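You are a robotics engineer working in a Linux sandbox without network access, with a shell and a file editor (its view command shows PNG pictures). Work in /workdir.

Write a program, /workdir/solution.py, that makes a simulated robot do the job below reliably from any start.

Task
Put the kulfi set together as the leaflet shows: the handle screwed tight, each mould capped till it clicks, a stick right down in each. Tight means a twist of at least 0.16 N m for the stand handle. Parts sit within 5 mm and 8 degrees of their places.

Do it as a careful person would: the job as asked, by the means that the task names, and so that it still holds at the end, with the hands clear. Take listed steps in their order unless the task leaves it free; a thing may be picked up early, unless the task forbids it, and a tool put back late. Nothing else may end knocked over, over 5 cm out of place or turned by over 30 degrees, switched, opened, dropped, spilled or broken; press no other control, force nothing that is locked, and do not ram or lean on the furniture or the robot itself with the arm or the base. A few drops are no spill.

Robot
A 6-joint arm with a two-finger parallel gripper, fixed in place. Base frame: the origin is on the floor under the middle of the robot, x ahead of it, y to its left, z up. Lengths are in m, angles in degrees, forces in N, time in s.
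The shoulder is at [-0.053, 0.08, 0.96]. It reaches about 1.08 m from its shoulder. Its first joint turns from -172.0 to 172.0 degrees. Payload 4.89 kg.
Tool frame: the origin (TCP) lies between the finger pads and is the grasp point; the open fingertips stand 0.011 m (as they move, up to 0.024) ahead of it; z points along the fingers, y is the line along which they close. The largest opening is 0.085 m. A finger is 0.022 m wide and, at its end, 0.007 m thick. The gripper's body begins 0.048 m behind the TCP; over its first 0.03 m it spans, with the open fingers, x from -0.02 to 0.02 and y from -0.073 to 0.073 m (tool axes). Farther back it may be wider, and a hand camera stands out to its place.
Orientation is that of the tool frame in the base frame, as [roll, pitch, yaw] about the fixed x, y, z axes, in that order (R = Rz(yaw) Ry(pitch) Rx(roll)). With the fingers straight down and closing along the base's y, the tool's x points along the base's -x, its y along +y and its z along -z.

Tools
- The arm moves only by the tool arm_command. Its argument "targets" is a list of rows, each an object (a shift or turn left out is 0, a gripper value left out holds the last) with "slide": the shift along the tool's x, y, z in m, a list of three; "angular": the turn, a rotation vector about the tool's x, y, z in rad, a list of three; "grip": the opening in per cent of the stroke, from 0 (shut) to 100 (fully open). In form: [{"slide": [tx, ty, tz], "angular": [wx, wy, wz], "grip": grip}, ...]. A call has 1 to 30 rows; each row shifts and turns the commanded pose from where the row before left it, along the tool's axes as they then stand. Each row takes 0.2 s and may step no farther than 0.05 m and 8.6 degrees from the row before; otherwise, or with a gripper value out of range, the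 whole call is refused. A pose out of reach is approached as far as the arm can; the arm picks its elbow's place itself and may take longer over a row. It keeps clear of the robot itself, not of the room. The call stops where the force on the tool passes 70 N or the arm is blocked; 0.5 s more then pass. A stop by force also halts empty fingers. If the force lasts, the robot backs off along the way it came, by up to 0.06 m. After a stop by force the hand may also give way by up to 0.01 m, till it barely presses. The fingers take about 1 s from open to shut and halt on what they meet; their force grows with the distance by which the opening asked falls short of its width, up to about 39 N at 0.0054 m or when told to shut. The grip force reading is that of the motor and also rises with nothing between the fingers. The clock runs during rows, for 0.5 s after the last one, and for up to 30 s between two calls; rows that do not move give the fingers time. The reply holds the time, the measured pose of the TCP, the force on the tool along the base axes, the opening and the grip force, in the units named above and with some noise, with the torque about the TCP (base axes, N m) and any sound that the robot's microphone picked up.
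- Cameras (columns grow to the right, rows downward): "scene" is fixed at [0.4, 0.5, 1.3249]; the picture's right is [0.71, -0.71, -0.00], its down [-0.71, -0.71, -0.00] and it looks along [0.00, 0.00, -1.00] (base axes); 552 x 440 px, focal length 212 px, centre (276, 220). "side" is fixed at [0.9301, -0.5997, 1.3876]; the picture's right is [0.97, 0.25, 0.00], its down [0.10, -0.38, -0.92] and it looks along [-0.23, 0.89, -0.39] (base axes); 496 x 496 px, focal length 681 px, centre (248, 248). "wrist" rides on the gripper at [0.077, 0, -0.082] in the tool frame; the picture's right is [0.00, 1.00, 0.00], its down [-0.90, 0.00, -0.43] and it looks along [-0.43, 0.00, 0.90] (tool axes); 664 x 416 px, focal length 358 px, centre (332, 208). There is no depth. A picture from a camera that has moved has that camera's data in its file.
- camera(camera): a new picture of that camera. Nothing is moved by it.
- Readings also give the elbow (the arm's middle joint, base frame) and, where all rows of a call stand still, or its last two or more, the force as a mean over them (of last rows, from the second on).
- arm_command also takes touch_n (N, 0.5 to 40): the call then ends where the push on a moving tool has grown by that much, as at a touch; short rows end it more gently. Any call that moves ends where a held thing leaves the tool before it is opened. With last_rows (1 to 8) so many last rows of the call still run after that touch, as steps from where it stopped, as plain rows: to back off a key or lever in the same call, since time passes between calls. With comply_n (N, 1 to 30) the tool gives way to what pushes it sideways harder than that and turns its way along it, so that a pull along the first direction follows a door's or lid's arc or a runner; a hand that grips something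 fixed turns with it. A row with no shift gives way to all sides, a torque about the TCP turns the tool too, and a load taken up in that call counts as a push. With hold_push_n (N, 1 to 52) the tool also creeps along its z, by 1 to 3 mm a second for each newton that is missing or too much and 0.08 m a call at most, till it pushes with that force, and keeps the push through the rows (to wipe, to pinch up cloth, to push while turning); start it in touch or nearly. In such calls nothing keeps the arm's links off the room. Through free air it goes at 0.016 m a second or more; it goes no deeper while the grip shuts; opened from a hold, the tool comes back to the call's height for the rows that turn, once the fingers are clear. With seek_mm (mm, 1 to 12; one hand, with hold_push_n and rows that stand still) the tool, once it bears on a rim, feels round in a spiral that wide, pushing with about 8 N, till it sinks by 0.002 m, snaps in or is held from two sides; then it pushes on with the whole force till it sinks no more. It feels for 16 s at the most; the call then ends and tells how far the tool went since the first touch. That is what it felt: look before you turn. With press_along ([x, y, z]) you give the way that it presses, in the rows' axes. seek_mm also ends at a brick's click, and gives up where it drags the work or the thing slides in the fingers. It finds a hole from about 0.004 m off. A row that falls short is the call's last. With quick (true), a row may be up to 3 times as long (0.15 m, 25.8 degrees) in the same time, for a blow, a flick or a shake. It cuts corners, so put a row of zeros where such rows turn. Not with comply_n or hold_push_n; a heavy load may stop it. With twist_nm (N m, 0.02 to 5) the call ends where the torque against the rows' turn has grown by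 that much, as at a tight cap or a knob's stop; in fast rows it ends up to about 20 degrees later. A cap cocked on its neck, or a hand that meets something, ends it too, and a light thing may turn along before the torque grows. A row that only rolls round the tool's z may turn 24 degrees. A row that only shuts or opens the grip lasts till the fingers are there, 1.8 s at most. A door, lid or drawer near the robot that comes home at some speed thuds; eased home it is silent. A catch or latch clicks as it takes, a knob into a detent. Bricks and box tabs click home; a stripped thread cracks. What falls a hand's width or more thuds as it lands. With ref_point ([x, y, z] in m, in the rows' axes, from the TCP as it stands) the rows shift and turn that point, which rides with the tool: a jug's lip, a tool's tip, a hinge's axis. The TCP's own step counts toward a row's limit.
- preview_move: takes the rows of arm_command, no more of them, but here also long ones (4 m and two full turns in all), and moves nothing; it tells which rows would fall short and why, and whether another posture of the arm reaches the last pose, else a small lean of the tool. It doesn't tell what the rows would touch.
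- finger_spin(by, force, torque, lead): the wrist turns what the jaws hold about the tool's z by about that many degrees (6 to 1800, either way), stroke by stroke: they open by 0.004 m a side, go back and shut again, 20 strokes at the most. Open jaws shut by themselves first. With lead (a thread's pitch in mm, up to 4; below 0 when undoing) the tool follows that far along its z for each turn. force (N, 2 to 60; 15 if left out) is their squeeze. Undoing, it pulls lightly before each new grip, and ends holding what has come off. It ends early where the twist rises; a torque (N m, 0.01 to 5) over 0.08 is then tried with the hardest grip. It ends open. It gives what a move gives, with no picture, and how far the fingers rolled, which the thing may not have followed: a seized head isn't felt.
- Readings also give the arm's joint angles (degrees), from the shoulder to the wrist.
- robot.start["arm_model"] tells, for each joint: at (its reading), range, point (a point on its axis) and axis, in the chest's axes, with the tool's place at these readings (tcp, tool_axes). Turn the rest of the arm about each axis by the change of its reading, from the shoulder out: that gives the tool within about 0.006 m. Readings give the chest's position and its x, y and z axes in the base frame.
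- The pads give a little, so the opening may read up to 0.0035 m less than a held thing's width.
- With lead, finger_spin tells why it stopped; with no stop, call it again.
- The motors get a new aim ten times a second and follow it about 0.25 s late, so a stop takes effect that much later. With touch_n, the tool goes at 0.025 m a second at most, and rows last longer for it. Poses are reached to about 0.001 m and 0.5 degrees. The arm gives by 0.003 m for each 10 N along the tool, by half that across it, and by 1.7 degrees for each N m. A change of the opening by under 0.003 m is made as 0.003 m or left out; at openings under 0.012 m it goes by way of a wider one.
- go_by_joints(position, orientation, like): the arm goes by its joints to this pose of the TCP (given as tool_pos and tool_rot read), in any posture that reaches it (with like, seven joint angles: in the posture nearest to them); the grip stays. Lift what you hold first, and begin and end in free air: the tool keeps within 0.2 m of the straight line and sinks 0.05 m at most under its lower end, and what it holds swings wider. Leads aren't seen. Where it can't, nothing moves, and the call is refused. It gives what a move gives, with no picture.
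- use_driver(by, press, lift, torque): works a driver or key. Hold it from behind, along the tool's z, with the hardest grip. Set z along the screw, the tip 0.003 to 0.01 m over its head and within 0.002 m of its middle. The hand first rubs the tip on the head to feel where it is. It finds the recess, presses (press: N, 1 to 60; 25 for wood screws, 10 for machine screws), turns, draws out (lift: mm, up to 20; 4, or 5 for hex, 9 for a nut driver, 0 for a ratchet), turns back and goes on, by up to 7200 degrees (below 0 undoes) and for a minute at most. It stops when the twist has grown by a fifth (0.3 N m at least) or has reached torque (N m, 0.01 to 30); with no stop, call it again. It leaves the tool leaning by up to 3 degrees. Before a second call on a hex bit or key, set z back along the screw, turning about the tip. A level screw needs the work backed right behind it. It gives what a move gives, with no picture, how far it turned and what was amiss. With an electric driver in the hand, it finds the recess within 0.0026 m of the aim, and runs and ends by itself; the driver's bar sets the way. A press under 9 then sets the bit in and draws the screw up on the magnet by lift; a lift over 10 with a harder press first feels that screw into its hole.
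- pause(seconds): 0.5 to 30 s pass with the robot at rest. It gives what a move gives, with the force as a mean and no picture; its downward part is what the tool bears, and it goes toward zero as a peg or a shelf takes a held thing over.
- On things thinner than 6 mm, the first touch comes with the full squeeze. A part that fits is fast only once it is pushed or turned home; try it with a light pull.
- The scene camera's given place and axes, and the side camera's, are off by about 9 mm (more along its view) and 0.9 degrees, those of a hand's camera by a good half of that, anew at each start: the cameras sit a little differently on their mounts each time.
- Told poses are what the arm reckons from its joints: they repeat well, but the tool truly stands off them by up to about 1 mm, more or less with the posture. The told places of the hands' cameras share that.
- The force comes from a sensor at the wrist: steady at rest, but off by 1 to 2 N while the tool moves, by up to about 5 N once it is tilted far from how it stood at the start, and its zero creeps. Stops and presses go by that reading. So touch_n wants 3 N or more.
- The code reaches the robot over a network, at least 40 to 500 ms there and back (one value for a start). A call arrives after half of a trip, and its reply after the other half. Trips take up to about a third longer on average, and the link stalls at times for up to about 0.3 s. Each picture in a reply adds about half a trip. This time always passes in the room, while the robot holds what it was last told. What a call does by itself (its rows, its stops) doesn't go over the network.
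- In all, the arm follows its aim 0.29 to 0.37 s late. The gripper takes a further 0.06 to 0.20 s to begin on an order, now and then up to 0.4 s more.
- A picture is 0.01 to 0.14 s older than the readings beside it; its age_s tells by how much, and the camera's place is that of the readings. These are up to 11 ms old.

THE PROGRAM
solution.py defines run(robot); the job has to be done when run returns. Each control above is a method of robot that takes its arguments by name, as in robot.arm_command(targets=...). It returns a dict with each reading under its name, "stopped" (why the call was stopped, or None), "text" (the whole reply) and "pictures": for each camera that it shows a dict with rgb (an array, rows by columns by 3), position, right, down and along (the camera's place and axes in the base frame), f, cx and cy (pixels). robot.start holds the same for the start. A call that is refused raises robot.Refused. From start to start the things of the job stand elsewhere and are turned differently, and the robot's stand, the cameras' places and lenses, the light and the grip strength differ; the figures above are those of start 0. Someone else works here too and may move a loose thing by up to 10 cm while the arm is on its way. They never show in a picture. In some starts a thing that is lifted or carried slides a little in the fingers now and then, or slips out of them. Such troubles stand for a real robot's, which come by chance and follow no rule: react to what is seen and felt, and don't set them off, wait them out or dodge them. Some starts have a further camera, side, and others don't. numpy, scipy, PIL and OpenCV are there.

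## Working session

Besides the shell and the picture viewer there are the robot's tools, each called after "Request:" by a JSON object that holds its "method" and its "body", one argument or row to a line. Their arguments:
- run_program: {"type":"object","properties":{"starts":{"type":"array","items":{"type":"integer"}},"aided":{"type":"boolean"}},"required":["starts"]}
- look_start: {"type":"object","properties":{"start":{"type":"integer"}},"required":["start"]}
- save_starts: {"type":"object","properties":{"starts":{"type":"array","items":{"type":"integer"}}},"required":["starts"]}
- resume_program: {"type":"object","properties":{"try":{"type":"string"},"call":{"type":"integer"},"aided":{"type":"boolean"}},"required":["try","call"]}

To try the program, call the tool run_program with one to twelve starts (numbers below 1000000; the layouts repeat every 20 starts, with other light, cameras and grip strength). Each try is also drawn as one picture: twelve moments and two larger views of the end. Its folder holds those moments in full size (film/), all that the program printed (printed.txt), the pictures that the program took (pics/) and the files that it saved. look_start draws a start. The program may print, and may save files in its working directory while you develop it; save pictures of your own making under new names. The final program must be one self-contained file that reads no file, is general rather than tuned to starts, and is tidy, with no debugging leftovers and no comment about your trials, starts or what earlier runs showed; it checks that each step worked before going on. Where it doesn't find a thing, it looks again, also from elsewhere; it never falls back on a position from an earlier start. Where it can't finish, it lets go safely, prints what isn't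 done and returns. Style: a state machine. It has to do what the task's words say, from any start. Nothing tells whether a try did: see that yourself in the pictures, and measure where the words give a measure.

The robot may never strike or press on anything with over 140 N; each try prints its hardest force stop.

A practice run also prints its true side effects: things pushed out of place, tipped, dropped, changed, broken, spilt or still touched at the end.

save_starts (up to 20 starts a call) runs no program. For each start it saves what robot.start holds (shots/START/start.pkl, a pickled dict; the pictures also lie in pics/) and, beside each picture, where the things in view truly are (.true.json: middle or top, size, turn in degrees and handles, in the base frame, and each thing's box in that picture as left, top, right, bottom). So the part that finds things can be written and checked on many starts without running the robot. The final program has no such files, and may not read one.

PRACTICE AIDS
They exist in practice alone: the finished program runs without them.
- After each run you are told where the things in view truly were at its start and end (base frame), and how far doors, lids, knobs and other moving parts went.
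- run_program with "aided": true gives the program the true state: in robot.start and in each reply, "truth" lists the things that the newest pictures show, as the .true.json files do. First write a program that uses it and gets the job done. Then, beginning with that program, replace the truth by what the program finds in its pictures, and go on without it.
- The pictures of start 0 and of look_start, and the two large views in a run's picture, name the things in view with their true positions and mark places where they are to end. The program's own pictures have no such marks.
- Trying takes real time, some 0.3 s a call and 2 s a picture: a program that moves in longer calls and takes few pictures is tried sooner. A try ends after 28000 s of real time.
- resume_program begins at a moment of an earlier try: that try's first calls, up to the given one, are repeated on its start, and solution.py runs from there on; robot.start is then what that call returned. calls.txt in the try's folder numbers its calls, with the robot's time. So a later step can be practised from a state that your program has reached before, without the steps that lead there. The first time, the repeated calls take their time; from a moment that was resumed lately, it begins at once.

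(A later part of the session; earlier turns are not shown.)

```bash
cd /workdir/dev; cat src/g_plan* src/h_world*
```

```text
# ---------------------------------------------------------------- planning

SPIN_ANGLES = np.arange(0, 360, 6.0)
SPINS = pose(turn(UP, SPIN_ANGLES), np.zeros(3))
SLACK = 0.009       # how much wider than a part the fingers open
BACK_OFF = 0.045    # the straight run along the fingers to and from a grasp


@dataclass(eq=False)
class Grip:
    """The tool's pose in a part's frame, with the fingers closing across the part's axis."""
    tool: np.ndarray
    width: float
    cost: float


@dataclass
class Way:
    """How to take a part somewhere: the tool's pose in its frame, and its pose at the end."""
    cost: float
    grip: Grip
    tool: np.ndarray
    end: np.ndarray
    slot: int


def holds_on(kind, pitch):
    """Places to hold a part: height on its axis, the fingertips' reach beyond, width (mm), cost."""
    sin, cos = abs(np.sin(np.radians(pitch))), abs(np.cos(np.radians(pitch)))
    steep, crosswise = abs(pitch) <= 35, 45 <= abs(pitch) <= 135

    def across(height, depth):
        """With the pads' corner so deep beyond the axis, and their contact centred at the height."""
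        contact = min(depth / (sin * cos + 1e-9), 22 / sin)
        return height + np.sign(abs(pitch) - 90) * (11 / sin - contact / 2), (depth - 11 * cos) / sin

    if kind is STAND and steep:
        yield 14 + 11 * sin, 0, 28, 0
    if kind is PLATE and steep:
        yield 5.5 + 11 * sin, 0, 32, 4 * sin ** 2
    if kind is CAP and abs(pitch) <= 25:
        yield 12.2 + 11 * sin, 0, 16, 15 * sin ** 2
    if kind is CAP and abs(pitch) >= 40:
        yield 5.5, 5, 49, 3
    if kind is MOULD and steep:
        yield 75, 15, 42, 0
    if kind is MOULD and crosswise:
        yield from ((*across(71, 16), 42, 0.5), (*across(72, 10), 42, 2))
    if kind is HANDLE and steep:
        yield 87, 9, 27.6, 0
    if kind is HANDLE and crosswise:
        for depth, cost in ((10, 0), (7, 1.2), (4.5, 4)):
            yield from ((*across(87, depth + 1), 27.6, cost), (*across(38, depth), 9.6, cost),
                        (*across(52, depth), 9.6, cost), (*across(7, min(depth, 9)), 21.6, cost + 1))
    if kind is STICK and steep:
        yield 113, 9, 7, 0
    if kind is STICK and 65 <= abs(pitch) <= 115:
        yield *across(106, 2.4), 7, 0


@functools.lru_cache(None)
def grips_of(kind):
    grips = []
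    for pitch in range(-180, 180, 5):
        rotation = turn([0, 1, 0], np.array(180.0 - pitch))
        for height, beyond, width, cost in holds_on(kind, pitch):
            tool = pose(rotation, MM * height * UP - (fingertip(MM * width) - MM * beyond) * rotation[:, 2])
            if not kind.contains(carry(tool, hand_points(round(width + 1)))).any():
                grips.append(Grip(tool, MM * width, cost))
    return grips


def along_fingers(tool, distance):
    return shifted(tool, distance * tool[..., :3, 2])


def aligned(kind, place, goal):
    """The goal, spun about its axis so that a part gets there with the least turning."""
    spin = bearing(goal[:3, :3].T @ place[:3, 0])
    return goal @ pose(turn(UP, np.array(spin - wrap(spin, kind.period or 1e-6))), np.zeros(3))


class Planner:
    """Chooses grips and paths that the arm can reach and that keep clear of everything."""

    def __init__(self, kinematics, terrain):
        self.kinematics, self.terrain = kinematics, terrain

    def reach(self, tools):
        """Spare reach in m; below zero also where the wrist would touch something."""
        spare, links = self.kinematics.solve(tools)
        return np.where(self.terrain.passes(links), spare, -1)

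    def site_costs(self, kind, places, grips, most_lift=0.135):
        """The cost of each grip at each spin about the axis, for a part at each of the places."""
        tools = places[:, None, None] @ SPINS @ np.stack([grip.tool for grip in grips])[:, None]
        lift = np.where(places[:, 2, 2] > 0.8, min(kind.length + 0.035, most_lift), 0.04)
        spare = np.minimum(self.reach(tools), self.reach(shifted(tools, lift[:, None, None, None] * UP)))
        tilt, slope, roll = angle(tools[..., :3, 2], -UP), abs(tools[..., 2, 1]), abs(self.kinematics.roll(tools))
        costs = ((tilt / 50) ** 2 + 5 * slope ** 2 + 0.3 * (roll / 180) ** 2 + ramp(roll, 160, 173)
                 + 1.5 * ramp(spare, 0.03, 0))
        costs[(spare < 0.003) | (tilt > 85) | (slope > 0.6)] = np.inf
        for k, grip in enumerate(grips):
            open_gap, usable = grip.width + SLACK, np.isfinite(costs[:, k])
            sunk = along_fingers(tools[:, k][usable], fingertip(grip.width) - fingertip(open_gap))
            room = self.terrain.room(sunk, body_of(open_gap))
            costs[:, k][usable] += np.where(room > 0, 6 / np.maximum(room, 1), np.inf)
        return costs

    def transfers(self, kind, start, ends):
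        """The ways from a pose to any of the ends, each of which is a pose, a cost and a slot."""
        grips = grips_of(kind)
        first = self.site_costs(kind, start[None], grips)[0]
        usable = np.flatnonzero(np.isfinite(first.min(1)))
        if not len(usable):
            return
        last = self.site_costs(kind, np.stack([end[0] for end in ends]), [grips[k] for k in usable])
        classes = len(SPINS) * kind.period // 360 if kind.period else 1
        for (end, extra, slot), costs in zip(ends, last):
            for (k, cost), same in itertools.product(zip(usable, costs), range(classes)):
                a, b, spins = first[k, same::classes], cost[same::classes], SPINS[same::classes]
                total = grips[k].cost + a.min() + b.min() + extra
                if np.isfinite(total):
                    tool = spins[a.argmin()] @ grips[k].tool
                    yield Way(total, grips[k], tool, end @ spins[b.argmin()] @ inverse(spins[a.argmin()]), slot)

    def run_in(self, tool, width):
        """Whether the open hand can go straight along its fingers to a grasp and away again."""
        return self.free(straight(along_fingers(tool, -BACK_OFF), tool), body_of(width + SLACK), 1)

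    def set_down_pose(self, part, goal, width):
        """The tool's pose that brings a held part to a goal with little turning, or None."""
        goal = aligned(part.kind, part.pose, goal)
        costs = self.site_costs(part.kind, goal[None], [Grip(inverse(part.in_hand), width, 0)])[0, 0]
        costs += np.where(SPIN_ANGLES % (part.kind.period or 1), np.inf, abs(wrap(SPIN_ANGLES)) / 3)
        return goal @ SPINS[costs.argmin()] @ inverse(part.in_hand) if np.isfinite(costs.min()) else None

    def onward_costs(self, kind, stages, goals):
        """For a part at each stage, the cost of getting it to a goal, by other stages if need be."""
        grips = grips_of(kind)
        sites = self.site_costs(kind, np.stack([*stages, *goals]), grips).min(2)
        hops = (sites[:len(stages), None] + sites + [grip.cost for grip in grips]).min(2) + 4
        costs = np.r_[np.full(len(stages), np.inf), np.zeros(len(goals))]
        for _ in range(2):
            costs[:len(stages)] = (hops + costs).min(1)
        return costs[:len(stages)]

    def raised(self, tool, level):
        """The pose lifted to a level, and drawn in as far as the arm's reach demands."""
        inward = -np.arange(0, 0.2, 0.005)[:, None] * self.kinematics.outward(tool[:3, 3])
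        tools = shifted(tool, inward + (level - tool[2, 3]) * UP)
        return tools[np.argmax(self.reach(tools) > 0.004)]

    def free(self, path, body, room):
        return self.reach(path).min() > -0.001 and self.terrain.room(path, body).min() >= room

    def route(self, start, end, body, end_body):
        """A path up, round and down, no higher than need be; None if there is none.

        The fingers take their new opening before the last leg.
        """
        start_room = min(self.terrain.room(start[None], body)[0], 4)
        end_room = np.clip(self.terrain.room(end[None], end_body)[0], 1, 4)
        if body is end_body and norm((end - start)[:3, 3]) < 0.1 and norm(turn_between(start, end)) < 0.3:
            if self.free(straight(start, end), body, min(start_room, end_room)):
                return [straight(start, end)]
        for level in max(start[2, 3], end[2, 3]) + np.arange(0, 0.28, 0.015):
            up, down = straight(start, self.raised(start, level)), straight(self.raised(end, level), end)
            if self.free(up, body, start_room) and self.free(down, end_body, end_room):
                for bulge in (0, 0.05, -0.04):
                    over = self.kinematics.between(up[-1], down[0], bulge)
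                    if self.free(over, body, 15):
                        return [up, over, down]
        return None

    def vantage(self, target, distance, roll, body):
        """A pose from which the wrist camera shows the target, clear of the fingers."""
        for farther, tilt in itertools.product(np.arange(0, 0.25, 0.02), (0, 10, 20, 30, 40)):
            z = self.kinematics.outward(target) * np.sin(np.radians(tilt)) - UP * np.cos(np.radians(tilt))
            tool = self.kinematics.tool_pose(target, z, np.array(float(roll)))
            tool = shifted(tool, -tool[:3, :3] @ (CAMERA + (distance + farther) * SIGHT))
            if self.reach(tool) > 0.015 and self.terrain.room(shifted(tool, -0.01 * UP)[None], body)[0] >= 15:
                return tool
        return None


# ---------------------------------------------------------------- what is where

@dataclass
class Seat:
    """How a kind of part goes into the set; lengths in m."""
    count: int
    support: Kind       # the part that it goes on or into
    height: float       # of its foot over the support's foot
    depth: float        # from where it first can touch down to its seat
    hover: float        # the gap over that first touch at which the camera sees both parts
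    slack: float        # how far short of its seat it may stop and still be in


SEATS = {
    PLATE: Seat(1, STAND, 0.042, 0.031, 0.045, 0.005),
    HANDLE: Seat(1, PLATE, 0.023, 0.008, 0.020, 0.004),
    MOULD: Seat(6, PLATE, -0.035, 0.039, 0.020, 0.010),
    CAP: Seat(6, MOULD, 0.067, 0.008, 0.060, 0.0045),
    STICK: Seat(6, CAP, -0.0635, 0.0855, 0.015, 0.005),
}
COUNTS = {STAND: 1, **{kind: seat.count for kind, seat in SEATS.items()}}
THREAD = 0.005      # how far the handle sinks as it is screwed on


@dataclass(eq=False)
class Part:
    kind: Kind
    pose: np.ndarray
    slot: int = None            # which of its kind's places in the set it has taken
    fast: bool = False          # screwed tight, or clicked
    in_hand: np.ndarray = None  # its pose in the tool's frame, while it is held

    @property
    def middle(self):
        return carry(self.pose, self.kind.middle)

    def overlaps(self, other):
        if self.kind is other.kind and norm(self.middle - other.middle) < 0.004 + 0.5 * self.kind.width:
            return True
        return any(b.kind.contains(carry(inverse(b.pose) @ a.pose, a.kind.skin(0.004)), 0.0025).any()
                   for a, b in ((self, other), (other, self)))


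class World:
    """The parts and the table as the wrist camera has shown them."""

    def __init__(self, height):
        self.height = height
        self.mount = self.white = self.table = None
        self.parts = []
        self.block = np.zeros((0, 3))

    def of(self, kind):
        return [part for part in self.parts if part.kind is kind]

    def loose(self, kind):
        return [part for part in self.of(kind) if part.slot is None]

    def seated(self, kind, slot=0):
        return next((part for part in self.of(kind) if part.slot == slot), None)

    def missing(self):
        return [kind for kind, count in COUNTS.items() if len(self.of(kind)) < count]

    @property
    def anchor(self):
        """The part by which the whole set is followed."""
        return self.seated(PLATE) or self.seated(STAND)

    def support(self, kind, slot):
        under = SEATS[kind].support
        return self.seated(under, slot if COUNTS[under] > 1 else 0)

    def goal(self, kind, slot):
        support = self.support(kind, slot).pose
        aside = MM * HOLES[slot] * (kind is MOULD)
        return pose(frame(UP, support[:3, 0]), carry(support, aside) + SEATS[kind].height * UP)

    def open_slots(self, kind):
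        return [slot for slot in range(COUNTS[kind])
                if kind in SEATS and self.support(kind, slot) and not self.seated(kind, slot)]

    def terrain(self, *without):
        standing = [part for part in self.parts if part.in_hand is None and part not in without]
        return Terrain(self.table, standing, self.block)

    def develop(self, view):
        view.mount(self.mount)
        view.develop(self.white)

    def fit(self, part, views, spread, axes=None, pivot=None):
        """The part's pose by these pictures and its score, which is None if they hardly show it."""
        points = carry(part.pose, part.kind.skin(0.012))
        views = sorted((view for view in views if view.sees(points).mean() > 0.15),
                       key=lambda view: norm(view.eye - part.middle) / view.sees(points).mean())[:6]
        blockers = [other for other in self.parts if other is not part
                    and norm((other.middle - part.middle)[:2]) < 0.12 + other.kind.width / 2]
        if axes is None:
            axes = turn(UP, bearing(part.pose[:3, 2]))
        fit = EdgeFit(part.kind, views, spread, axes, blockers, pivot)
        place, score = fit.run(part.pose)
        return place, (score if fit.count >= 25 else None)

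    def put(self, part, place):
        """Notes a part's new pose; the rest of the set goes along with its anchor."""
        if part is self.anchor:
            motion = place @ inverse(part.pose)
            for other in self.parts:
                if other.slot is not None and other is not part:
                    other.pose = motion @ other.pose
        part.pose = place

    def refit(self, part, views):
        """Whether the part is about where it was thought to be; None if the pictures can't tell."""
        rest = rest_of(part.kind, part.pose)
        spread = np.array(rest.spread, float)
        if len(views) == 1:
            spread = np.minimum(spread, (2, 2, 0.3, 1, 1, 2))
        if part.slot is not None:
            spread = np.minimum(spread, (2, 2, 1.5, 0.2, 0.2, 20))
        place, score = self.fit(part, views, spread)
        LOG("refit", part.kind.name, part.slot, len(views), score, (place - part.pose)[:3, 3] / MM, np.degrees(turn_between(part.pose, place)))  # DEV
        if score is None or 0.6 * rest.least < score < rest.least:
            return None
        if score >= rest.least:
            self.put(part, place)
        return bool(score >= rest.least)

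    def refit_held(self, part, view):
        """Finds how the part sits in the fingers now."""
        part.pose = view.tool @ part.in_hand
        pads = carry(inverse(part.in_hand), (fingertip(view.gap) - 0.008) * UP)
        fits = [self.fit(part, [view], spread, view.tool[:3, :3], pads)
                for spread in ((1.5, 0.4, 1.5, 0.5, 2, 1.5), (3, 0.4, 5, 1, 8, 4))]
        (near, near_score), (far, far_score) = [(place, score or 0) for place, score in fits]
        part.pose = far if far_score > near_score + 0.06 else near
        LOG("held", part.kind.name, near_score, far_score, (inverse(view.tool) @ part.pose - part.in_hand)[:3, 3] / MM, np.degrees(turn_between(view.tool @ part.in_hand, part.pose)))  # DEV
        if max(near_score, far_score) < 0.25:
            raise Setback(f"the {part.kind.name} is not seen where the fingers should hold it")
        part.in_hand = inverse(view.tool) @ part.pose

    def search(self, kind, views, chart):
        """Adds the missing parts of a kind that the pictures show, be it in the set or on the table."""
        for slot in self.open_slots(kind):
            part = Part(kind, self.goal(kind, slot), slot)
            if len(self.of(kind)) < COUNTS[kind] and self.refit(part, views):
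                self.parts.append(part)
        wanted = COUNTS[kind] - len(self.of(kind))
        finder = Finder(views, chart, [self.height, self.height + MAT])
        found, chosen = [], []
        for rest in RESTS:
            if rest.kind is not kind or sum(margin > 0.08 for margin, _ in chosen) >= wanted:
                continue
            guesses = finder.candidates(rest, COUNTS[kind] + 5)
            for (place, direction), surface in itertools.product(guesses, finder.surfaces):
                part = Part(kind, rest.pose(place + surface * UP, direction))
                if not any(part.overlaps(other) for other in self.parts):
                    part.pose, score = self.fit(part, views, rest.spread)
                    if (score or 0) >= rest.least:
                        found.append((score - rest.least, part))
            chosen = []
            for margin, part in sorted(found, key=lambda entry: -entry[0]):
                if not any(part.overlaps(other) for other in self.parts + [p for _, p in chosen]):
                    chosen.append((margin, part))
        LOG("search", kind.name, wanted, [(round(margin, 2), round(angle(p.pose[:3, 2], UP)), p.middle) for margin, p in chosen])  # DEV
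        for _, part in chosen[:wanted]:
            part.slot = 0 if kind is STAND else None
            self.parts.append(part)

    def follow_set(self, views, chart):
        """Finds the set again after it was moved; tells whether it did."""
        anchor = self.anchor
        rest = rest_of(anchor.kind, anchor.pose)
        before = anchor.pose
        for place, _ in Finder(views, chart, [before[2, 3]]).candidates(rest, 3):
            self.put(anchor, pose(before[:3, :3], place + before[2, 3] * UP))
            if self.refit(anchor, views):
                return True
            self.put(anchor, before)
        return False

    def update(self, views, chart, doubtful=None):
        """Refits what is known, forgets what is gone, and looks for what is missing."""
        if self.anchor and self.refit(self.anchor, views) is False and not self.follow_set(views, chart):
            self.parts = [part for part in self.parts if part.slot is None]
        for part in list(self.parts):
            if (part.slot is None or part is doubtful) and self.refit(part, views) is False:
                self.parts.remove(part)
        for kind in self.missing():
            self.search(kind, views, chart)
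        sticks = [part.middle for part in self.loose(STICK) if part.pose[2, 2] > 0.9]
        if len(sticks) == COUNTS[STICK]:
            self.block = stick_block(np.array(sticks), self.height)

    def chart_table(self, views, chart, base):
        self.table = Table(views, chart, self.height, base)
        for part in self.parts:
            self.table.explain(part.kind, part.pose)


def stick_block(sticks, table):
    """Points over the top of the block that the sticks stand in."""
    centre, size, direction = cv2.minAreaRect(np.float32(sticks[:, :2] / MM))
    x, y = np.meshgrid(*(np.arange(-side / 2 - 14, side / 2 + 14, 0.7) for side in size))
    top = np.column_stack([x.ravel(), y.ravel(), np.full(x.size, 38)])
    return MM * (top @ turn(UP, np.array(direction)).T + [*centre, 0]) + table * UP
```

```bash
cd /workdir/dev; cat src/i_hand* src/j_job*; cat brief.py lib.py rec.py
```

```text
# ---------------------------------------------------------------- skills

TOUCH = 5.0         # N that count as a touch
PRESS = 52.0        # N, the hardest push that a push fit is given


class Hand:
    """Looks, picks up and sets down, and checks each of these."""

    def __init__(self, robot):
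        self.robot, self.arm, self.kinematics = robot, Arm(robot), Kinematics(robot.start)
        self.world = World(self.kinematics.base[2] - 0.2)
        self.held = self.origin = None

    def planner(self, *without):
        return Planner(self.kinematics, self.world.terrain(*without))

    def snap(self):
        view = View(self.robot.camera(camera="wrist")["pictures"]["wrist"], self.arm.pose, self.arm.gap)
        if self.world.mount is not None:
            self.world.develop(view)
        return view

    def check_hold(self):
        if self.held and not self.arm.gripping:
            lost, self.held = self.held, None
            self.world.parts.remove(lost)
            raise Setback(f"the {lost.kind.name} slipped out of the fingers")

    def follow(self, path, step=0.04, **options):
        """Goes along a path on which nothing should be met."""
        arrived = self.arm.follow(path, step, **options)
        self.check_hold()
        if not arrived:
            raise Setback(f"the arm was stopped: {self.arm.stopped}")

    def go(self, tool, gap=None):
        """Takes the hand to a pose through free air, to arrive with the given opening."""
        body = body_of(self.arm.gap, self.held)
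        if self.world.table is None:
            legs = [self.kinematics.between(self.arm.aim, tool)]
        else:
            legs = self.planner().route(self.arm.aim, tool, body, body if gap is None else body_of(gap))
        if legs is None:
            raise Setback("no free path was found")
        for leg in legs:
            if leg is legs[-1] and gap is not None and abs(gap - self.arm.gap) > 0.002:
                self.arm.set_gap(gap)
            if not np.allclose(leg[0], leg[-1], atol=1e-4):
                self.follow(leg, 0.04 if len(legs) == 1 or leg is not legs[-1] else 0.03)
        self.arm.settle()

    def feel(self, tools, force=TOUCH):
        """Goes through some poses until the hand touches something; tells whether it did."""
        arrived = self.arm.follow(np.stack([self.arm.aim, *tools]), 0.005, touch_n=force)
        self.check_hold()
        return not arrived

    def withdraw(self, distance=BACK_OFF):
        self.arm.move(along_fingers(self.arm.aim, -distance), 0.02)
        self.arm.settle()

    def views_of(self, target, distance=0.25, rolls=(-70, 0, 70)):
        """Pictures of a place from several sides."""
        views = []
        for roll in sorted(rolls, reverse=bool(self.kinematics.roll(self.arm.aim) > 0)):
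            tool = self.planner().vantage(target, distance, roll, body_of(self.arm.gap))
            if tool is not None:
                self.go(tool)
                views.append(self.snap())
        return views

    def look_round(self, target, doubtful=None):
        """Brings what is known about the surroundings of a place up to date."""
        self.world.update(self.views_of(target, 0.3), Chart.around(target[None], 0.22), doubtful)

    def confirm(self, part, views, leeway=0.006):
        """Refits a part, and makes sure that it has not gone or moved far."""
        expected = part.middle
        if self.world.refit(part, views) is False or norm(part.middle - expected) > leeway:
            raise Setback(f"the {part.kind.name} is not where it was", part)

    def survey(self, rounds):
        """Pictures of the whole table in rows of several postures, wider and other each round."""
        world, kinematics = self.world, self.kinematics

        def row(bearings, radius, height, tilt, roll):
            views = []
            here = bearing(self.arm.aim[:3, 3] - kinematics.base)
            for direction in sorted(bearings, reverse=bool(here > np.mean(bearings))):
                out = heading(direction)
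                place = (kinematics.base + radius * out) * [1, 1, 0] + (world.height + height) * UP
                z = out * np.sin(np.radians(tilt)) - UP * np.cos(np.radians(tilt))
                self.go(kinematics.tool_pose(place, z, np.array(roll + 25.0 * (rounds % 2))), 0)
                views.append(self.snap())
            return views

        views = row(workplace(self.robot.start, kinematics, world.height) + np.arange(-54, 55, 18),
                    0.58, 0.36, 0, -12)
        busy = np.array([cv2.Laplacian(view.grey[60:250, 200:460], cv2.CV_32F).std() for view in views])
        bearings = np.array([bearing(view.tool[:3, 3] - kinematics.base) for view in views])
        LOG("busy", bearings, busy)  # DEV
        bearings = bearings[busy > (0.5 - 0.1 * rounds) * busy.max()]
        low, high = bearings.min(), bearings.max()
        views += row(np.linspace(low + 5, high - 5, 5), 0.7, 0.34, 5, 85 if rounds % 2 else -85)
        views += row(np.linspace(low, high, 6), 0.76, 0.33, 25, 135 if rounds % 2 == 0 else -160)
        if world.mount is None:
            world.mount, world.height = calibrate(views, world.height)
            world.white = white_of(views)
            LOG("calibrated", world.height, world.mount[:3, 3] / MM)  # DEV
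            for view in views:
                world.develop(view)
        chart = Chart.around(np.array([view.on_level(view.centre, world.height) for view in views]), 0.28)
        world.update(views, chart)
        world.chart_table(views, chart, kinematics.base)

    def reach_for(self, part, tool, gap):
        """Brings the fingers round a part, the tool's pose being given in the part's frame."""
        self.go(along_fingers(part.pose @ tool, -BACK_OFF), gap)
        self.confirm(part, [self.snap()])
        grasp = part.pose @ tool
        self.feel([along_fingers(grasp, 0.01 - BACK_OFF), grasp], 4)
        LOG("reached", part.kind.name, (self.arm.pose - grasp)[:3, 3] / MM)  # DEV
        try:
            if (self.arm.pose - grasp)[2, 3] > (0.003 if part.pose[2, 2] > 0.5 else 0.006):
                raise Setback(f"the fingers met something on the way to the {part.kind.name}", part)
            self.confirm(part, [self.snap()], 0.004)
        except Setback:
            self.withdraw()
            raise

    def grasp(self, part, tool, width):
        self.reach_for(part, tool, width + SLACK)
        self.arm.set_gap(0)
        if not (self.arm.gripping and -0.005 < self.arm.gap - width < 0.003):
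            self.arm.set_gap(max(width, self.arm.gap) + SLACK)
            self.withdraw()
            raise Setback(f"the fingers did not close on the {part.kind.name} as they should", part)

    def pick(self, part, way):
        self.grasp(part, way.tool, way.grip.width)
        self.held, self.origin = part, part.pose
        part.in_hand = inverse(self.arm.pose) @ part.pose
        part.in_hand = centred(part.in_hand, fingertip(self.arm.gap))
        lifts = shifted(self.arm.aim, np.arange(0.02, 0.14, 0.005)[:, None] * UP)
        clear = self.world.terrain().room(lifts, body_of(self.arm.gap, part)) >= 4
        self.follow(np.stack([self.arm.aim, lifts[np.argmax(clear)]]), 0.015)

    def let_go(self):
        part, self.held = self.held, None
        self.arm.set_gap(self.arm.gap + SLACK + MM)
        part.pose, part.in_hand = self.arm.pose @ part.in_hand, None
        self.withdraw()

    def aim_at(self, end, lift, support=None):
        """Holds the part over its end pose, and sees how it and its support lie."""
        part = self.held
        tool = end @ inverse(part.in_hand)
        self.go(self.planner().raised(tool, tool[2, 3] + lift))
        view = self.snap()
        self.world.refit_held(part, view)
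        if support:
            self.confirm(support, [view])

    def lower(self, goal, depth, slack):
        """Lowers the held part to a goal by touch, trying again a little aside where it sticks."""
        part = self.held
        tool = self.planner().set_down_pose(part, goal, self.arm.gap)
        if tool is None:
            raise Setback(f"the {part.kind.name} can't be set down as it is held")
        self.go(shifted(tool, (depth + 0.006) * UP))
        across = unit(tool[:3, 1] * [1, 1, 0])
        along = np.cross(UP, across)
        for x, y in ((0, 0), (1.5, 0), (-1.5, 0), (0, 1.5), (0, -1.5), (3, 0), (-3, 0)):
            aside = shifted(tool, MM * (x * along + y * across))
            if x or y:
                self.arm.move(shifted(aside, (self.arm.pose[2, 3] - aside[2, 3] + 0.003) * UP), 0.005)
            for force in (TOUCH, 2.5 * TOUCH):
                touched = self.feel([shifted(aside, -0.008 * UP)], force)
                short = self.arm.pose[2, 3] - tool[2, 3]
                LOG("lowered", part.kind.name, (x, y), force, touched, (self.arm.pose - tool)[:3, 3] / MM)  # DEV
                if not touched:
                    raise Setback(f"nothing bore the {part.kind.name} where it should rest")
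                if short < slack:
                    return
                if short > depth - 0.002:
                    break
            self.arm.move(shifted(self.arm.aim, 0.003 * UP), 0.005)
        raise Setback(f"the {part.kind.name} did not go down into its place")

    def press(self, done):
        """Pushes down harder and harder until it is done; tells whether it got done."""
        start, idle = self.arm.aim, self.arm.force[2]
        for depth in np.arange(0.006, 0.055, 0.005):
            if done() or self.arm.force[2] - idle > PRESS - 6:
                break
            self.arm.move(shifted(start, -depth * UP), 0.005)
        self.arm.move(shifted(start, -0.001 * UP), 0.01)
        return done()

    def put_back(self):
        """Returns the held part to where it was taken from, or sets it down as near as can be."""
        part = self.held
        self.arm.move(shifted(self.arm.aim, 0.01 * UP), 0.01)
        try:
            self.aim_at(self.origin, 0.05)
            self.lower(self.origin, 0.035, 0.04)
        except Setback:
            if self.held:
                self.arm.move(shifted(self.arm.aim, -0.3 * UP), 0.005, touch_n=TOUCH)
        if self.held:
            self.let_go()


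def centred(in_hand, tip):
    """A part's pose in the tool's frame, once the pads have brought its axis between them."""
    axis = in_hand[:3, 2]
    rotation = frame(axis * [1, 0, 1], in_hand[:3, 0])
    height = dot((tip - 0.008) * UP - in_hand[:3, 3], axis)
    return pose(rotation, (carry(in_hand, height * UP) - height * rotation[:, 2]) * [1, 0, 1])


def workplace(start, kinematics, height):
    """The bearing at which the scene camera shows the green caps, or else the tool's own."""
    view = View(start["pictures"]["scene"], None, None)
    green = tint((view.rgb / white_of([view])).astype(np.float32), "green") > 0.5
    pixels = np.argwhere(cv2.morphologyEx(np.uint8(green), cv2.MORPH_OPEN, np.ones((2, 2))))[:, ::-1]
    places = view.on_level(pixels, height)
    places = places[(abs(kinematics.radius(places) - 0.75) < 0.35) & (places[:, 0] > -0.2)]
    return np.median(bearing((places if len(places) > 30 else np.array(start["tool_pos"])) - kinematics.base))


# ---------------------------------------------------------------- the job

State = enum.Enum("State", "SURVEY DRAW_IN PLATE HANDLE TIGHTEN MOULD CAP CLICK STICK CHECK RECOVER END")
EASY_REACH = 0.86       # how far from the base the stand may be for the hand to work on it upright
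TWIST = 0.25            # N m for the handle
LEAD = 1.25             # mm, the pitch of its thread
PATIENCE = 8            # setbacks in a row after which the job is given up


class Job:
    """The state machine. Each state does one step and names the next state."""

    def __init__(self, robot):
        self.hand = Hand(robot)
        self.world, self.arm, self.kinematics = self.hand.world, self.hand.arm, self.hand.kinematics
        self.surveys = self.setbacks = self.furthest = 0
        self.tried = collections.Counter()      # grips used since the last step that worked
        self.doubtful = None                    # the part that the last setback was about
        self.checked = False
        self.steps = {
            State.SURVEY: self.survey, State.DRAW_IN: self.draw_in, State.TIGHTEN: self.tighten,
            State.CLICK: self.click, State.CHECK: self.check, State.RECOVER: self.recover,
            **{State[kind.name.upper()]: functools.partial(self.mount, kind) for kind in SEATS}}

    def run(self):
        state = State.SURVEY
        while state is not State.END and self.setbacks < PATIENCE:
            LOG("STATE", state.name)  # DEV
            try:
                self.steps[state]()
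                state = self.next_state()
            except (Setback, self.hand.robot.Refused) as trouble:
                print(f"{state.name.lower()}: {trouble}")
                LOG("SETBACK", trouble)  # DEV
                self.setbacks += 1
                self.doubtful = getattr(trouble, "doubtful", None)
                state = State.RECOVER
            progress = sum(1 + part.fast for part in self.world.parts if part.slot is not None)
            if progress > self.furthest:
                self.furthest, self.setbacks = progress, 0
                self.tried.clear()
        self.finish()

    def undone(self):
        """The steps that are still to be done, in the leaflet's order."""
        world = self.world
        for kind in SEATS:
            seated = [part for part in world.of(kind) if part.slot is not None]
            if kind is CAP and not all(part.fast for part in seated):
                yield State.CLICK
            if len(seated) < COUNTS[kind]:
                yield State[kind.name.upper()]
            if kind is HANDLE and not any(part.fast for part in seated):
                yield State.TIGHTEN

    def next_state(self):
        if not self.world.anchor:
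            return State.SURVEY
        state = next(self.undone(), State.END if self.checked else State.CHECK)
        kind = next((kind for kind in SEATS if kind.name == state.name.lower()), None)
        if kind and not self.world.loose(kind):
            return State.SURVEY
        if kind and self.kinematics.radius(self.world.anchor.middle) > EASY_REACH + 0.01:
            return State.DRAW_IN
        return state

    def survey(self):
        self.setbacks += 2 * (self.surveys > 0)
        self.surveys += 1
        self.hand.survey(self.surveys - 1)
        self.study_stand()

    def study_stand(self):
        """The hexagon on the stand's post only shows from close by."""
        stand = self.world.anchor
        if stand and stand.kind is STAND:
            self.hand.confirm(stand, self.hand.views_of(stand.middle + 0.02 * UP, 0.17, (-80, 0, 80)))

    def recover(self):
        """Empties the hand and looks at the place of the trouble; a doubtful loose part is sought anew."""
        world, hand, doubtful = self.world, self.hand, self.doubtful
        place = doubtful.middle if doubtful else self.arm.pose[:3, 3] * [1, 1, 0] + world.height * UP
        if hand.held:
            hand.put_back()
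        if doubtful in world.parts and doubtful.slot is None:
            world.parts.remove(doubtful)
        if world.table:
            hand.look_round(place, doubtful)
            if world.anchor and norm(world.anchor.middle - place) < 0.2:
                self.study_stand()

    def draw_in(self):
        """Slides the stand nearer, by the topmost part that is fixed to it."""
        world, hand = self.world, self.hand
        top = world.seated(HANDLE) or world.anchor
        shift = (EASY_REACH - self.kinematics.radius(top.middle)) * self.kinematics.outward(top.middle)
        ways = hand.planner(top).transfers(top.kind, top.pose, [(shifted(top.pose, shift), 0, 0)])
        way = min(ways, key=lambda way: way.cost, default=None)
        if way is None:
            raise Setback("the stand is out of reach", top)
        hand.grasp(top, way.tool, way.grip.width)
        before = self.arm.pose
        self.arm.move(shifted(self.arm.aim, shift), 0.006)
        self.arm.set_gap(way.grip.width + SLACK)
        world.put(world.anchor, shifted(world.anchor.pose, (self.arm.pose - before)[:3, 3] * [1, 1, 0]))
        hand.withdraw()
        hand.confirm(world.anchor, hand.views_of(world.anchor.middle, 0.18, (-80, 0, 80)), 0.01)

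    def choose(self, part):
        """The best way to take a part into the set, or to a free spot for a better grip; or None."""
        world, kind, planner = self.world, part.kind, self.hand.planner(part)
        goals = [(world.goal(kind, slot), slot) for slot in world.open_slots(kind)]
        far_first = 40 * (part.pose[2, 2] > 0.9)
        farthest = max(self.kinematics.radius(goal[:3, 3]) for goal, _ in goals)
        ends = [(goal, min(2, far_first * (farthest - self.kinematics.radius(goal[:3, 3]))), slot)
                for goal, slot in goals]
        ways = list(planner.transfers(kind, part.pose, ends))
        if min((way.cost + self.tried[way.grip] for way in ways), default=np.inf) > 7:
            spots = planner.terrain.free_spots(lambda at: abs(self.kinematics.radius(at) - 0.7) < 0.13)
            stages = [rest.pose(spot, float(direction)) for spot in spots for rest in RESTS
                      if rest.kind is kind and rest.stage
                      for direction in range(0, 360, 45 if rest.lying else 360)]
            if stages:
                onward = planner.onward_costs(kind, stages, [goal for goal, _ in goals])
                ways += planner.transfers(kind, part.pose, [(stage, cost, None) for stage, cost in zip(stages, onward)])
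        for way in sorted(ways, key=lambda way: way.cost + 1.5 * self.tried[way.grip]):
            if all(planner.run_in(place @ way.tool, way.grip.width) for place in (part.pose, way.end)):
                return way
        return None

    def mount(self, kind):
        """Takes one part of a kind into the set; those that lie go first, then the nearest."""
        world, hand, seat = self.world, self.hand, SEATS[kind]
        self.checked = False
        parts = sorted(world.loose(kind), key=lambda part: (
            part.pose[2, 2] > 0.9, norm(part.middle - world.anchor.middle)))
        for part in parts:
            if part.pose[2, 2] < 0.995:
                hand.confirm(part, hand.views_of(part.middle, 0.22, (-60, 60)), 0.015)
            way = self.choose(part)
            if way:
                break
        else:
            raise Setback(f"no grip on the {kind.name} was found", parts[0])
        LOG("way", kind.name, part.middle, "cost", way.cost, "slot", way.slot, "width", way.grip.width, "pitch", angle(way.tool[:3, 2], -UP), "tilts", [angle((p @ way.tool)[:3, 2], -UP) for p in (part.pose, way.end)])  # DEV
        self.tried[way.grip] += 1
        hand.pick(part, way)
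        if way.slot is None:
            hand.aim_at(way.end, 0.03)
            hand.lower(way.end, 0.004, 0.006)
            hand.let_go()
            return
        hand.aim_at(way.end, seat.depth + seat.hover, world.support(kind, way.slot))
        self.arm.heard = ""
        goal = world.goal(kind, way.slot)
        hand.lower(goal, seat.depth, seat.slack)
        if kind is CAP:
            part.fast = hand.press(self.clicked)
        hand.let_go()
        part.pose, part.slot = aligned(kind, part.pose, goal), way.slot
        if not world.refit(part, [hand.snap()]):
            hand.confirm(part, hand.views_of(part.middle))

    def clicked(self):
        return any(sound in self.arm.heard for sound in ("snap", "click"))

    def from_above(self, part, height, gap, tilts=(0, 10, 20)):
        """The tool's pose, in a part's frame, with the fingertips on its axis at a height."""
        grips = []
        for tilt in tilts:
            rotation = turn([0, 1, 0], np.array(180.0 - tilt))
            grips.append(Grip(pose(rotation, height * UP - fingertip(gap) * rotation[:, 2]), gap, 0))
        costs = self.hand.planner(part).site_costs(part.kind, part.pose[None], grips, 0.05)[0]
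        if not np.isfinite(costs.min()):
            raise Setback(f"the {part.kind.name} can't be reached from above", part)
        k, spin = np.unravel_index(costs.argmin(), costs.shape)
        return SPINS[spin] @ grips[k].tool

    def tighten(self):
        """Screws the handle down until the twist rises, and sees that it has sunk."""
        world, hand, handle = self.world, self.hand, self.world.seated(HANDLE)
        hand.reach_for(handle, self.from_above(handle, 0.079, HANDLE.width, (0,)), HANDLE.width + SLACK)
        for _ in range(4):
            self.arm.spin(720, force=15, torque=TWIST, lead=LEAD)
            if self.arm.stopped:
                break
        tight = "torque" in (self.arm.stopped or "")
        hand.withdraw()
        views = hand.views_of(handle.middle, 0.2, (-70, 70))
        hand.confirm(world.anchor, views)
        handle.pose = shifted(world.goal(HANDLE, 0), -THREAD / 2 * UP)
        hand.confirm(handle, views)
        sunk = (world.goal(HANDLE, 0) - handle.pose)[2, 3]
        LOG("sunk", sunk, tight)  # DEV
        if not tight or sunk < THREAD / 2:
            raise Setback("the handle did not screw down tight", handle)
        handle.fast = True

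    def push_home(self, part, done):
        """Presses on the top of a part with the shut fingertips."""
        self.hand.reach_for(part, self.from_above(part, part.kind.length + 0.008, 0), 0)
        self.arm.heard = ""
        pressed = self.hand.feel([shifted(self.arm.aim, -0.02 * UP)]) and self.hand.press(done)
        self.hand.withdraw()
        return pressed

    def click(self):
        cap = next(part for part in self.world.of(CAP) if part.slot is not None and not part.fast)
        if not self.push_home(cap, self.clicked):
            print("a cap was pressed with full force, but no click was heard")
        cap.fast = True

    def check(self):
        """Looks the finished set over."""
        world = self.world
        views = self.hand.views_of(world.anchor.middle + 0.06 * UP, 0.28)
        for part in [world.anchor] + world.of(CAP) + world.of(STICK):
            self.hand.confirm(part, views)
        self.checked = True

    def finish(self):
        """Lets go, takes the hand clear and tells what is not done."""
        try:
            if self.hand.held:
                self.hand.put_back()
            here = self.arm.aim[:3, 3]
            place = (self.kinematics.base + 0.55 * self.kinematics.outward(here)) * [1, 1, 0]
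            self.hand.go(self.kinematics.tool_pose(place + (self.world.height + 0.33) * UP, -UP, np.array(0.0)))
        except (Setback, self.hand.robot.Refused) as trouble:
            print(f"while taking the hand clear: {trouble}")
        undone = [state.name.lower() for state in self.undone()]
        print("Not done: " + ", ".join(undone) if undone else "The kulfi set is put together.")


def run(robot):
    robot = Recorder(robot); globals()["LOG"] = robot.log; np.set_printoptions(suppress=True, precision=3, linewidth=250, legacy="1.25")  # DEV
    Job(robot).run()
"short account of a run's log"
import sys,glob,re,numpy as np
for d in sorted(glob.glob(f'/workdir/runs/{sys.argv[1]}*')):
    L=open(d+'/log.txt').read().splitlines(); print('==',d[14:]); line=''; n=0; state=''
    def nums(s): return [float(x) for x in re.findall(r'-?\d+\.?\d*(?:e-?\d+)?',s)]
    for l in L:
        if not l.startswith('   #'):
            n=int(l.split()[0])
            if 'leant' in l or 'thud' in l or 'crack' in l or 'left' in l: line+=f' !!{n}:{l[-90:]}'
            if l.endswith('snap'): line+=' snap%.0f'%nums(l.split(' F ')[1])[2]
            continue
        w=l.split()[1:]
        if w[0]=='STATE':
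            if line: print(line)
            state=w[1]; line=f'{n} {state}'
        elif w[0]=='way':
            v=nums(l); line+=f' c{v[3]:.1f} s{l.split("slot ")[1][:1]} w{v[-4]*1000:.0f} p{v[-3]:.0f} t{v[-2]:.0f}>{v[-1]:.0f}'
        elif w[0]=='refit':
            if w[4]=='None': line+=' ?' if w[3]=='1' else ''; continue
            v=nums(l.split(w[4],1)[1]); sc=float(w[4]); mv=np.linalg.norm(v[:3])
            if state not in('SURVEY','RECOVER','CHECK') or sc<.42 or mv>2: line+=f' {w[1][:2]}{sc*100:.0f}'+(f'/{mv:.0f}' if mv>1.5 else '')
        elif w[0]=='held':
            v=nums(l); line+=f' H{max(v[:2])*100:.0f}'+(f'/{np.linalg.norm(v[2:5]):.0f}mm' if np.linalg.norm(v[2:5])>2 else '')+(f'/{np.linalg.norm(v[5:7]):.0f}dg' if np.linalg.norm(v[5:7])>2 else '')
        elif w[0]=='reached': v=nums(l); line+=f' R{v[2]:.0f}' if abs(v[2])>1.5 else ''
        elif w[0]=='lowered': v=nums(l); line+=f' L{v[-1]:.1f}'+('' if 'True' in l else 'untouched')
        elif w[0]=='search':
            m=re.findall(r'\(([\d.]+), (\d+), array',l); line+=f' [{w[1]} {w[2]}:'+','.join(f'{float(a)*100:.0f}'+(f'@{b}' if int(b)>20 else '') for a,b in m)+']'
        elif w[0]=='calibrated': line+=f' h{float(w[1]):.4f}'
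        elif w[0]=='busy': pass
        else: line+=' <'+' '.join(w)[:150]+'>'
    print(line)
import sys,glob,pickle,time,os
from data import *
for f in sorted(glob.glob('/workdir/dev/src/*.py')): exec(compile(open(f).read(),f,'exec'))
def rundir(s): return sorted(glob.glob(f'/workdir/runs/*_start{s}'))[-1] if not isinstance(s,str) else '/workdir/runs/'+s
def toolpose(r): return pose(Rotation.from_euler('xyz',r['tool_rot'],degrees=True).as_matrix(),r['tool_pos'])
def load(s,recal=False):
    d=rundir(s); C=calls(d); P=pics(d,C); V=[]
    for p in P:
        v=View(p,toolpose(p['arm']),p['arm']['finger_gap']); v.tag=p['tag']; v.n=p['n']; v.truth=p['truth']; V.append(v)
    f=d+'/cal.pkl'
    if recal or not os.path.exists(f): pickle.dump(calibrate(V,0.76),open(f,'wb'))
    M,h=pickle.load(open(f,'rb'))
    W=white_of([v for v in V if v.tag.startswith('survey')])
    for v in V: v.mount(M); v.develop(W)
    T={}
    for v in V:
        for t in v.truth or []:
            L=T.setdefault(t['name'],[])
            if not any(np.linalg.norm(np.array(t['centre'])-o['centre'])<0.015 for o in L): L.append(t)
    return V,h,T,M,C[0][2]
def patch(v,c,half,s=4,ex=None,ey=None):
    "picture resampled on a plane through c; s px per mm"
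    a=(np.arange(int(2*half*s))+.5)/s-half
    if ex is None: ex,ey=np.array([1.,0,0]),np.array([0,1.,0])
    X=np.asarray(c)+MM*(a[None,:,None]*ex-a[:,None,None]*ey)
    return cv2.remap(v.rgb,v.project(X).astype(np.float32),None,cv2.INTER_CUBIC)

def overlay(v,items,c=None,half=60,zoom=4):
    "crop round c with model edges drawn"
    uv=v.project(np.asarray(c)); hp=half*MM*v.focal/norm(v.eye-c); n=int(half*2*zoom); k=n/(2*hp)
    A=np.array([[k,0,n/2-k*uv[0]],[0,k,n/2-k*uv[1]]]); im=cv2.warpAffine(v.rgb,A,(n,n),flags=cv2.INTER_CUBIC)
    for kind,P in items:
        for cue,p,t in kind.edges(carry(inverse(P),v.eye[None])[0]):
            p=carry(P,p); p=p[v.sees(p)]
            for q in v.project(p)@A[:,:2].T+A[:,2]: cv2.circle(im,(int(q[0]*16),int(q[1]*16)),14,(255,0,255) if cue=='any' else (0,255,255),-1,cv2.LINE_AA,4)
    return im
def mid(kind,P): return carry(P,kind.middle[None])[0]
NAMES={'stand':'kulfi stand','plate':'mould plate','handle':'stand handle','mould':'kulfi mould','cap':'mould cap','stick':'bamboo stick'}
import builtins
builtins.LOG=lambda *a:None
np.set_printoptions(suppress=True,linewidth=250,precision=3)
KINDS={k.name:k for k in COUNTS}
def world_of(s):
    parts,tb,block,h=pickle.load(open(f'/workdir/v/w{s}.pkl','rb')); W=World(h); W.block=block
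    W.parts=[Part(KINDS[n],P,sl) for n,P,sl in parts]
    W.table=Table.__new__(Table); W.table.__dict__=tb; c=Chart.__new__(Chart); c.__dict__=tb['chart']; W.table.chart=c
    return W,Kinematics(pickle.load(open(f'/workdir/shots/{s%20}/start.pkl','rb')))
def run_views(d,recal=False):
    d=sorted(glob.glob(f'/workdir/runs/{d}*'))[0]; C=calls(d); V=[]
    for p in pics(d,C):
        v=View(p,toolpose(p['arm']),p['arm']['finger_gap']); v.n=p['n']; v.truth=p['truth']; v.arm=p['arm']; V.append(v)
    f=d+'/cal.pkl'
    if recal or not os.path.exists(f): pickle.dump(calibrate(V[:18],0.76),open(f,'wb'))
    M,h=pickle.load(open(f,'rb')); W=white_of(V[:18])
    for v in V: v.mount(M); v.develop(W)
    return {v.n:v for v in V},h,C


# ======== DEV ONLY: recording proxy
import pickle as _pickle, time as _time, traceback as _tb
class Recorder:
    def __init__(s, robot):
        s._r=robot; s.start=robot.start; s.Refused=robot.Refused; s._n=0; s._last=robot.start; s.tag=''
        s._log=open('log.txt','w',buffering=1); s._pk=open('calls.pkl','wb')
        _pickle.dump(('start',{},{k:v for k,v in robot.start.items() if k!='pictures'},''),s._pk)
    def log(s,*a): print('   #',*a,file=s._log)
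    def __getattr__(s,name):
        f=getattr(s._r,name)
        def call(**kw):
            r=f(**kw); s._n+=1
            d={k:v for k,v in r.items() if k not in('text','pictures')}
            if name=='camera':
                p=dict(list(r['pictures'].values())[0]); p['rgb']=cv2.imencode('.webp',p['rgb'],[cv2.IMWRITE_WEBP_QUALITY,101])[1]; d['picture']=p
                print(s._n,'camera',s.tag,file=s._log)
            elif 'tool_pos' in r:
                s._last=r
                o={k:v for k,v in kw.items() if k!='targets'}
                print(s._n,name[:11],len(kw.get('targets',[])),o or '',r['tool_pos'],'j6',r['joint angles'][6],'F',r['wrist_force'],'Mz',r['moment'][2],'g',r['finger_gap'],r['grasp_force'],'t',r['time'],(r['stopped'] or '')[:110],r.get('heard',''),file=s._log)
            _pickle.dump((name,kw,d,s.tag),s._pk); s._pk.flush()
            return r
        return call
```

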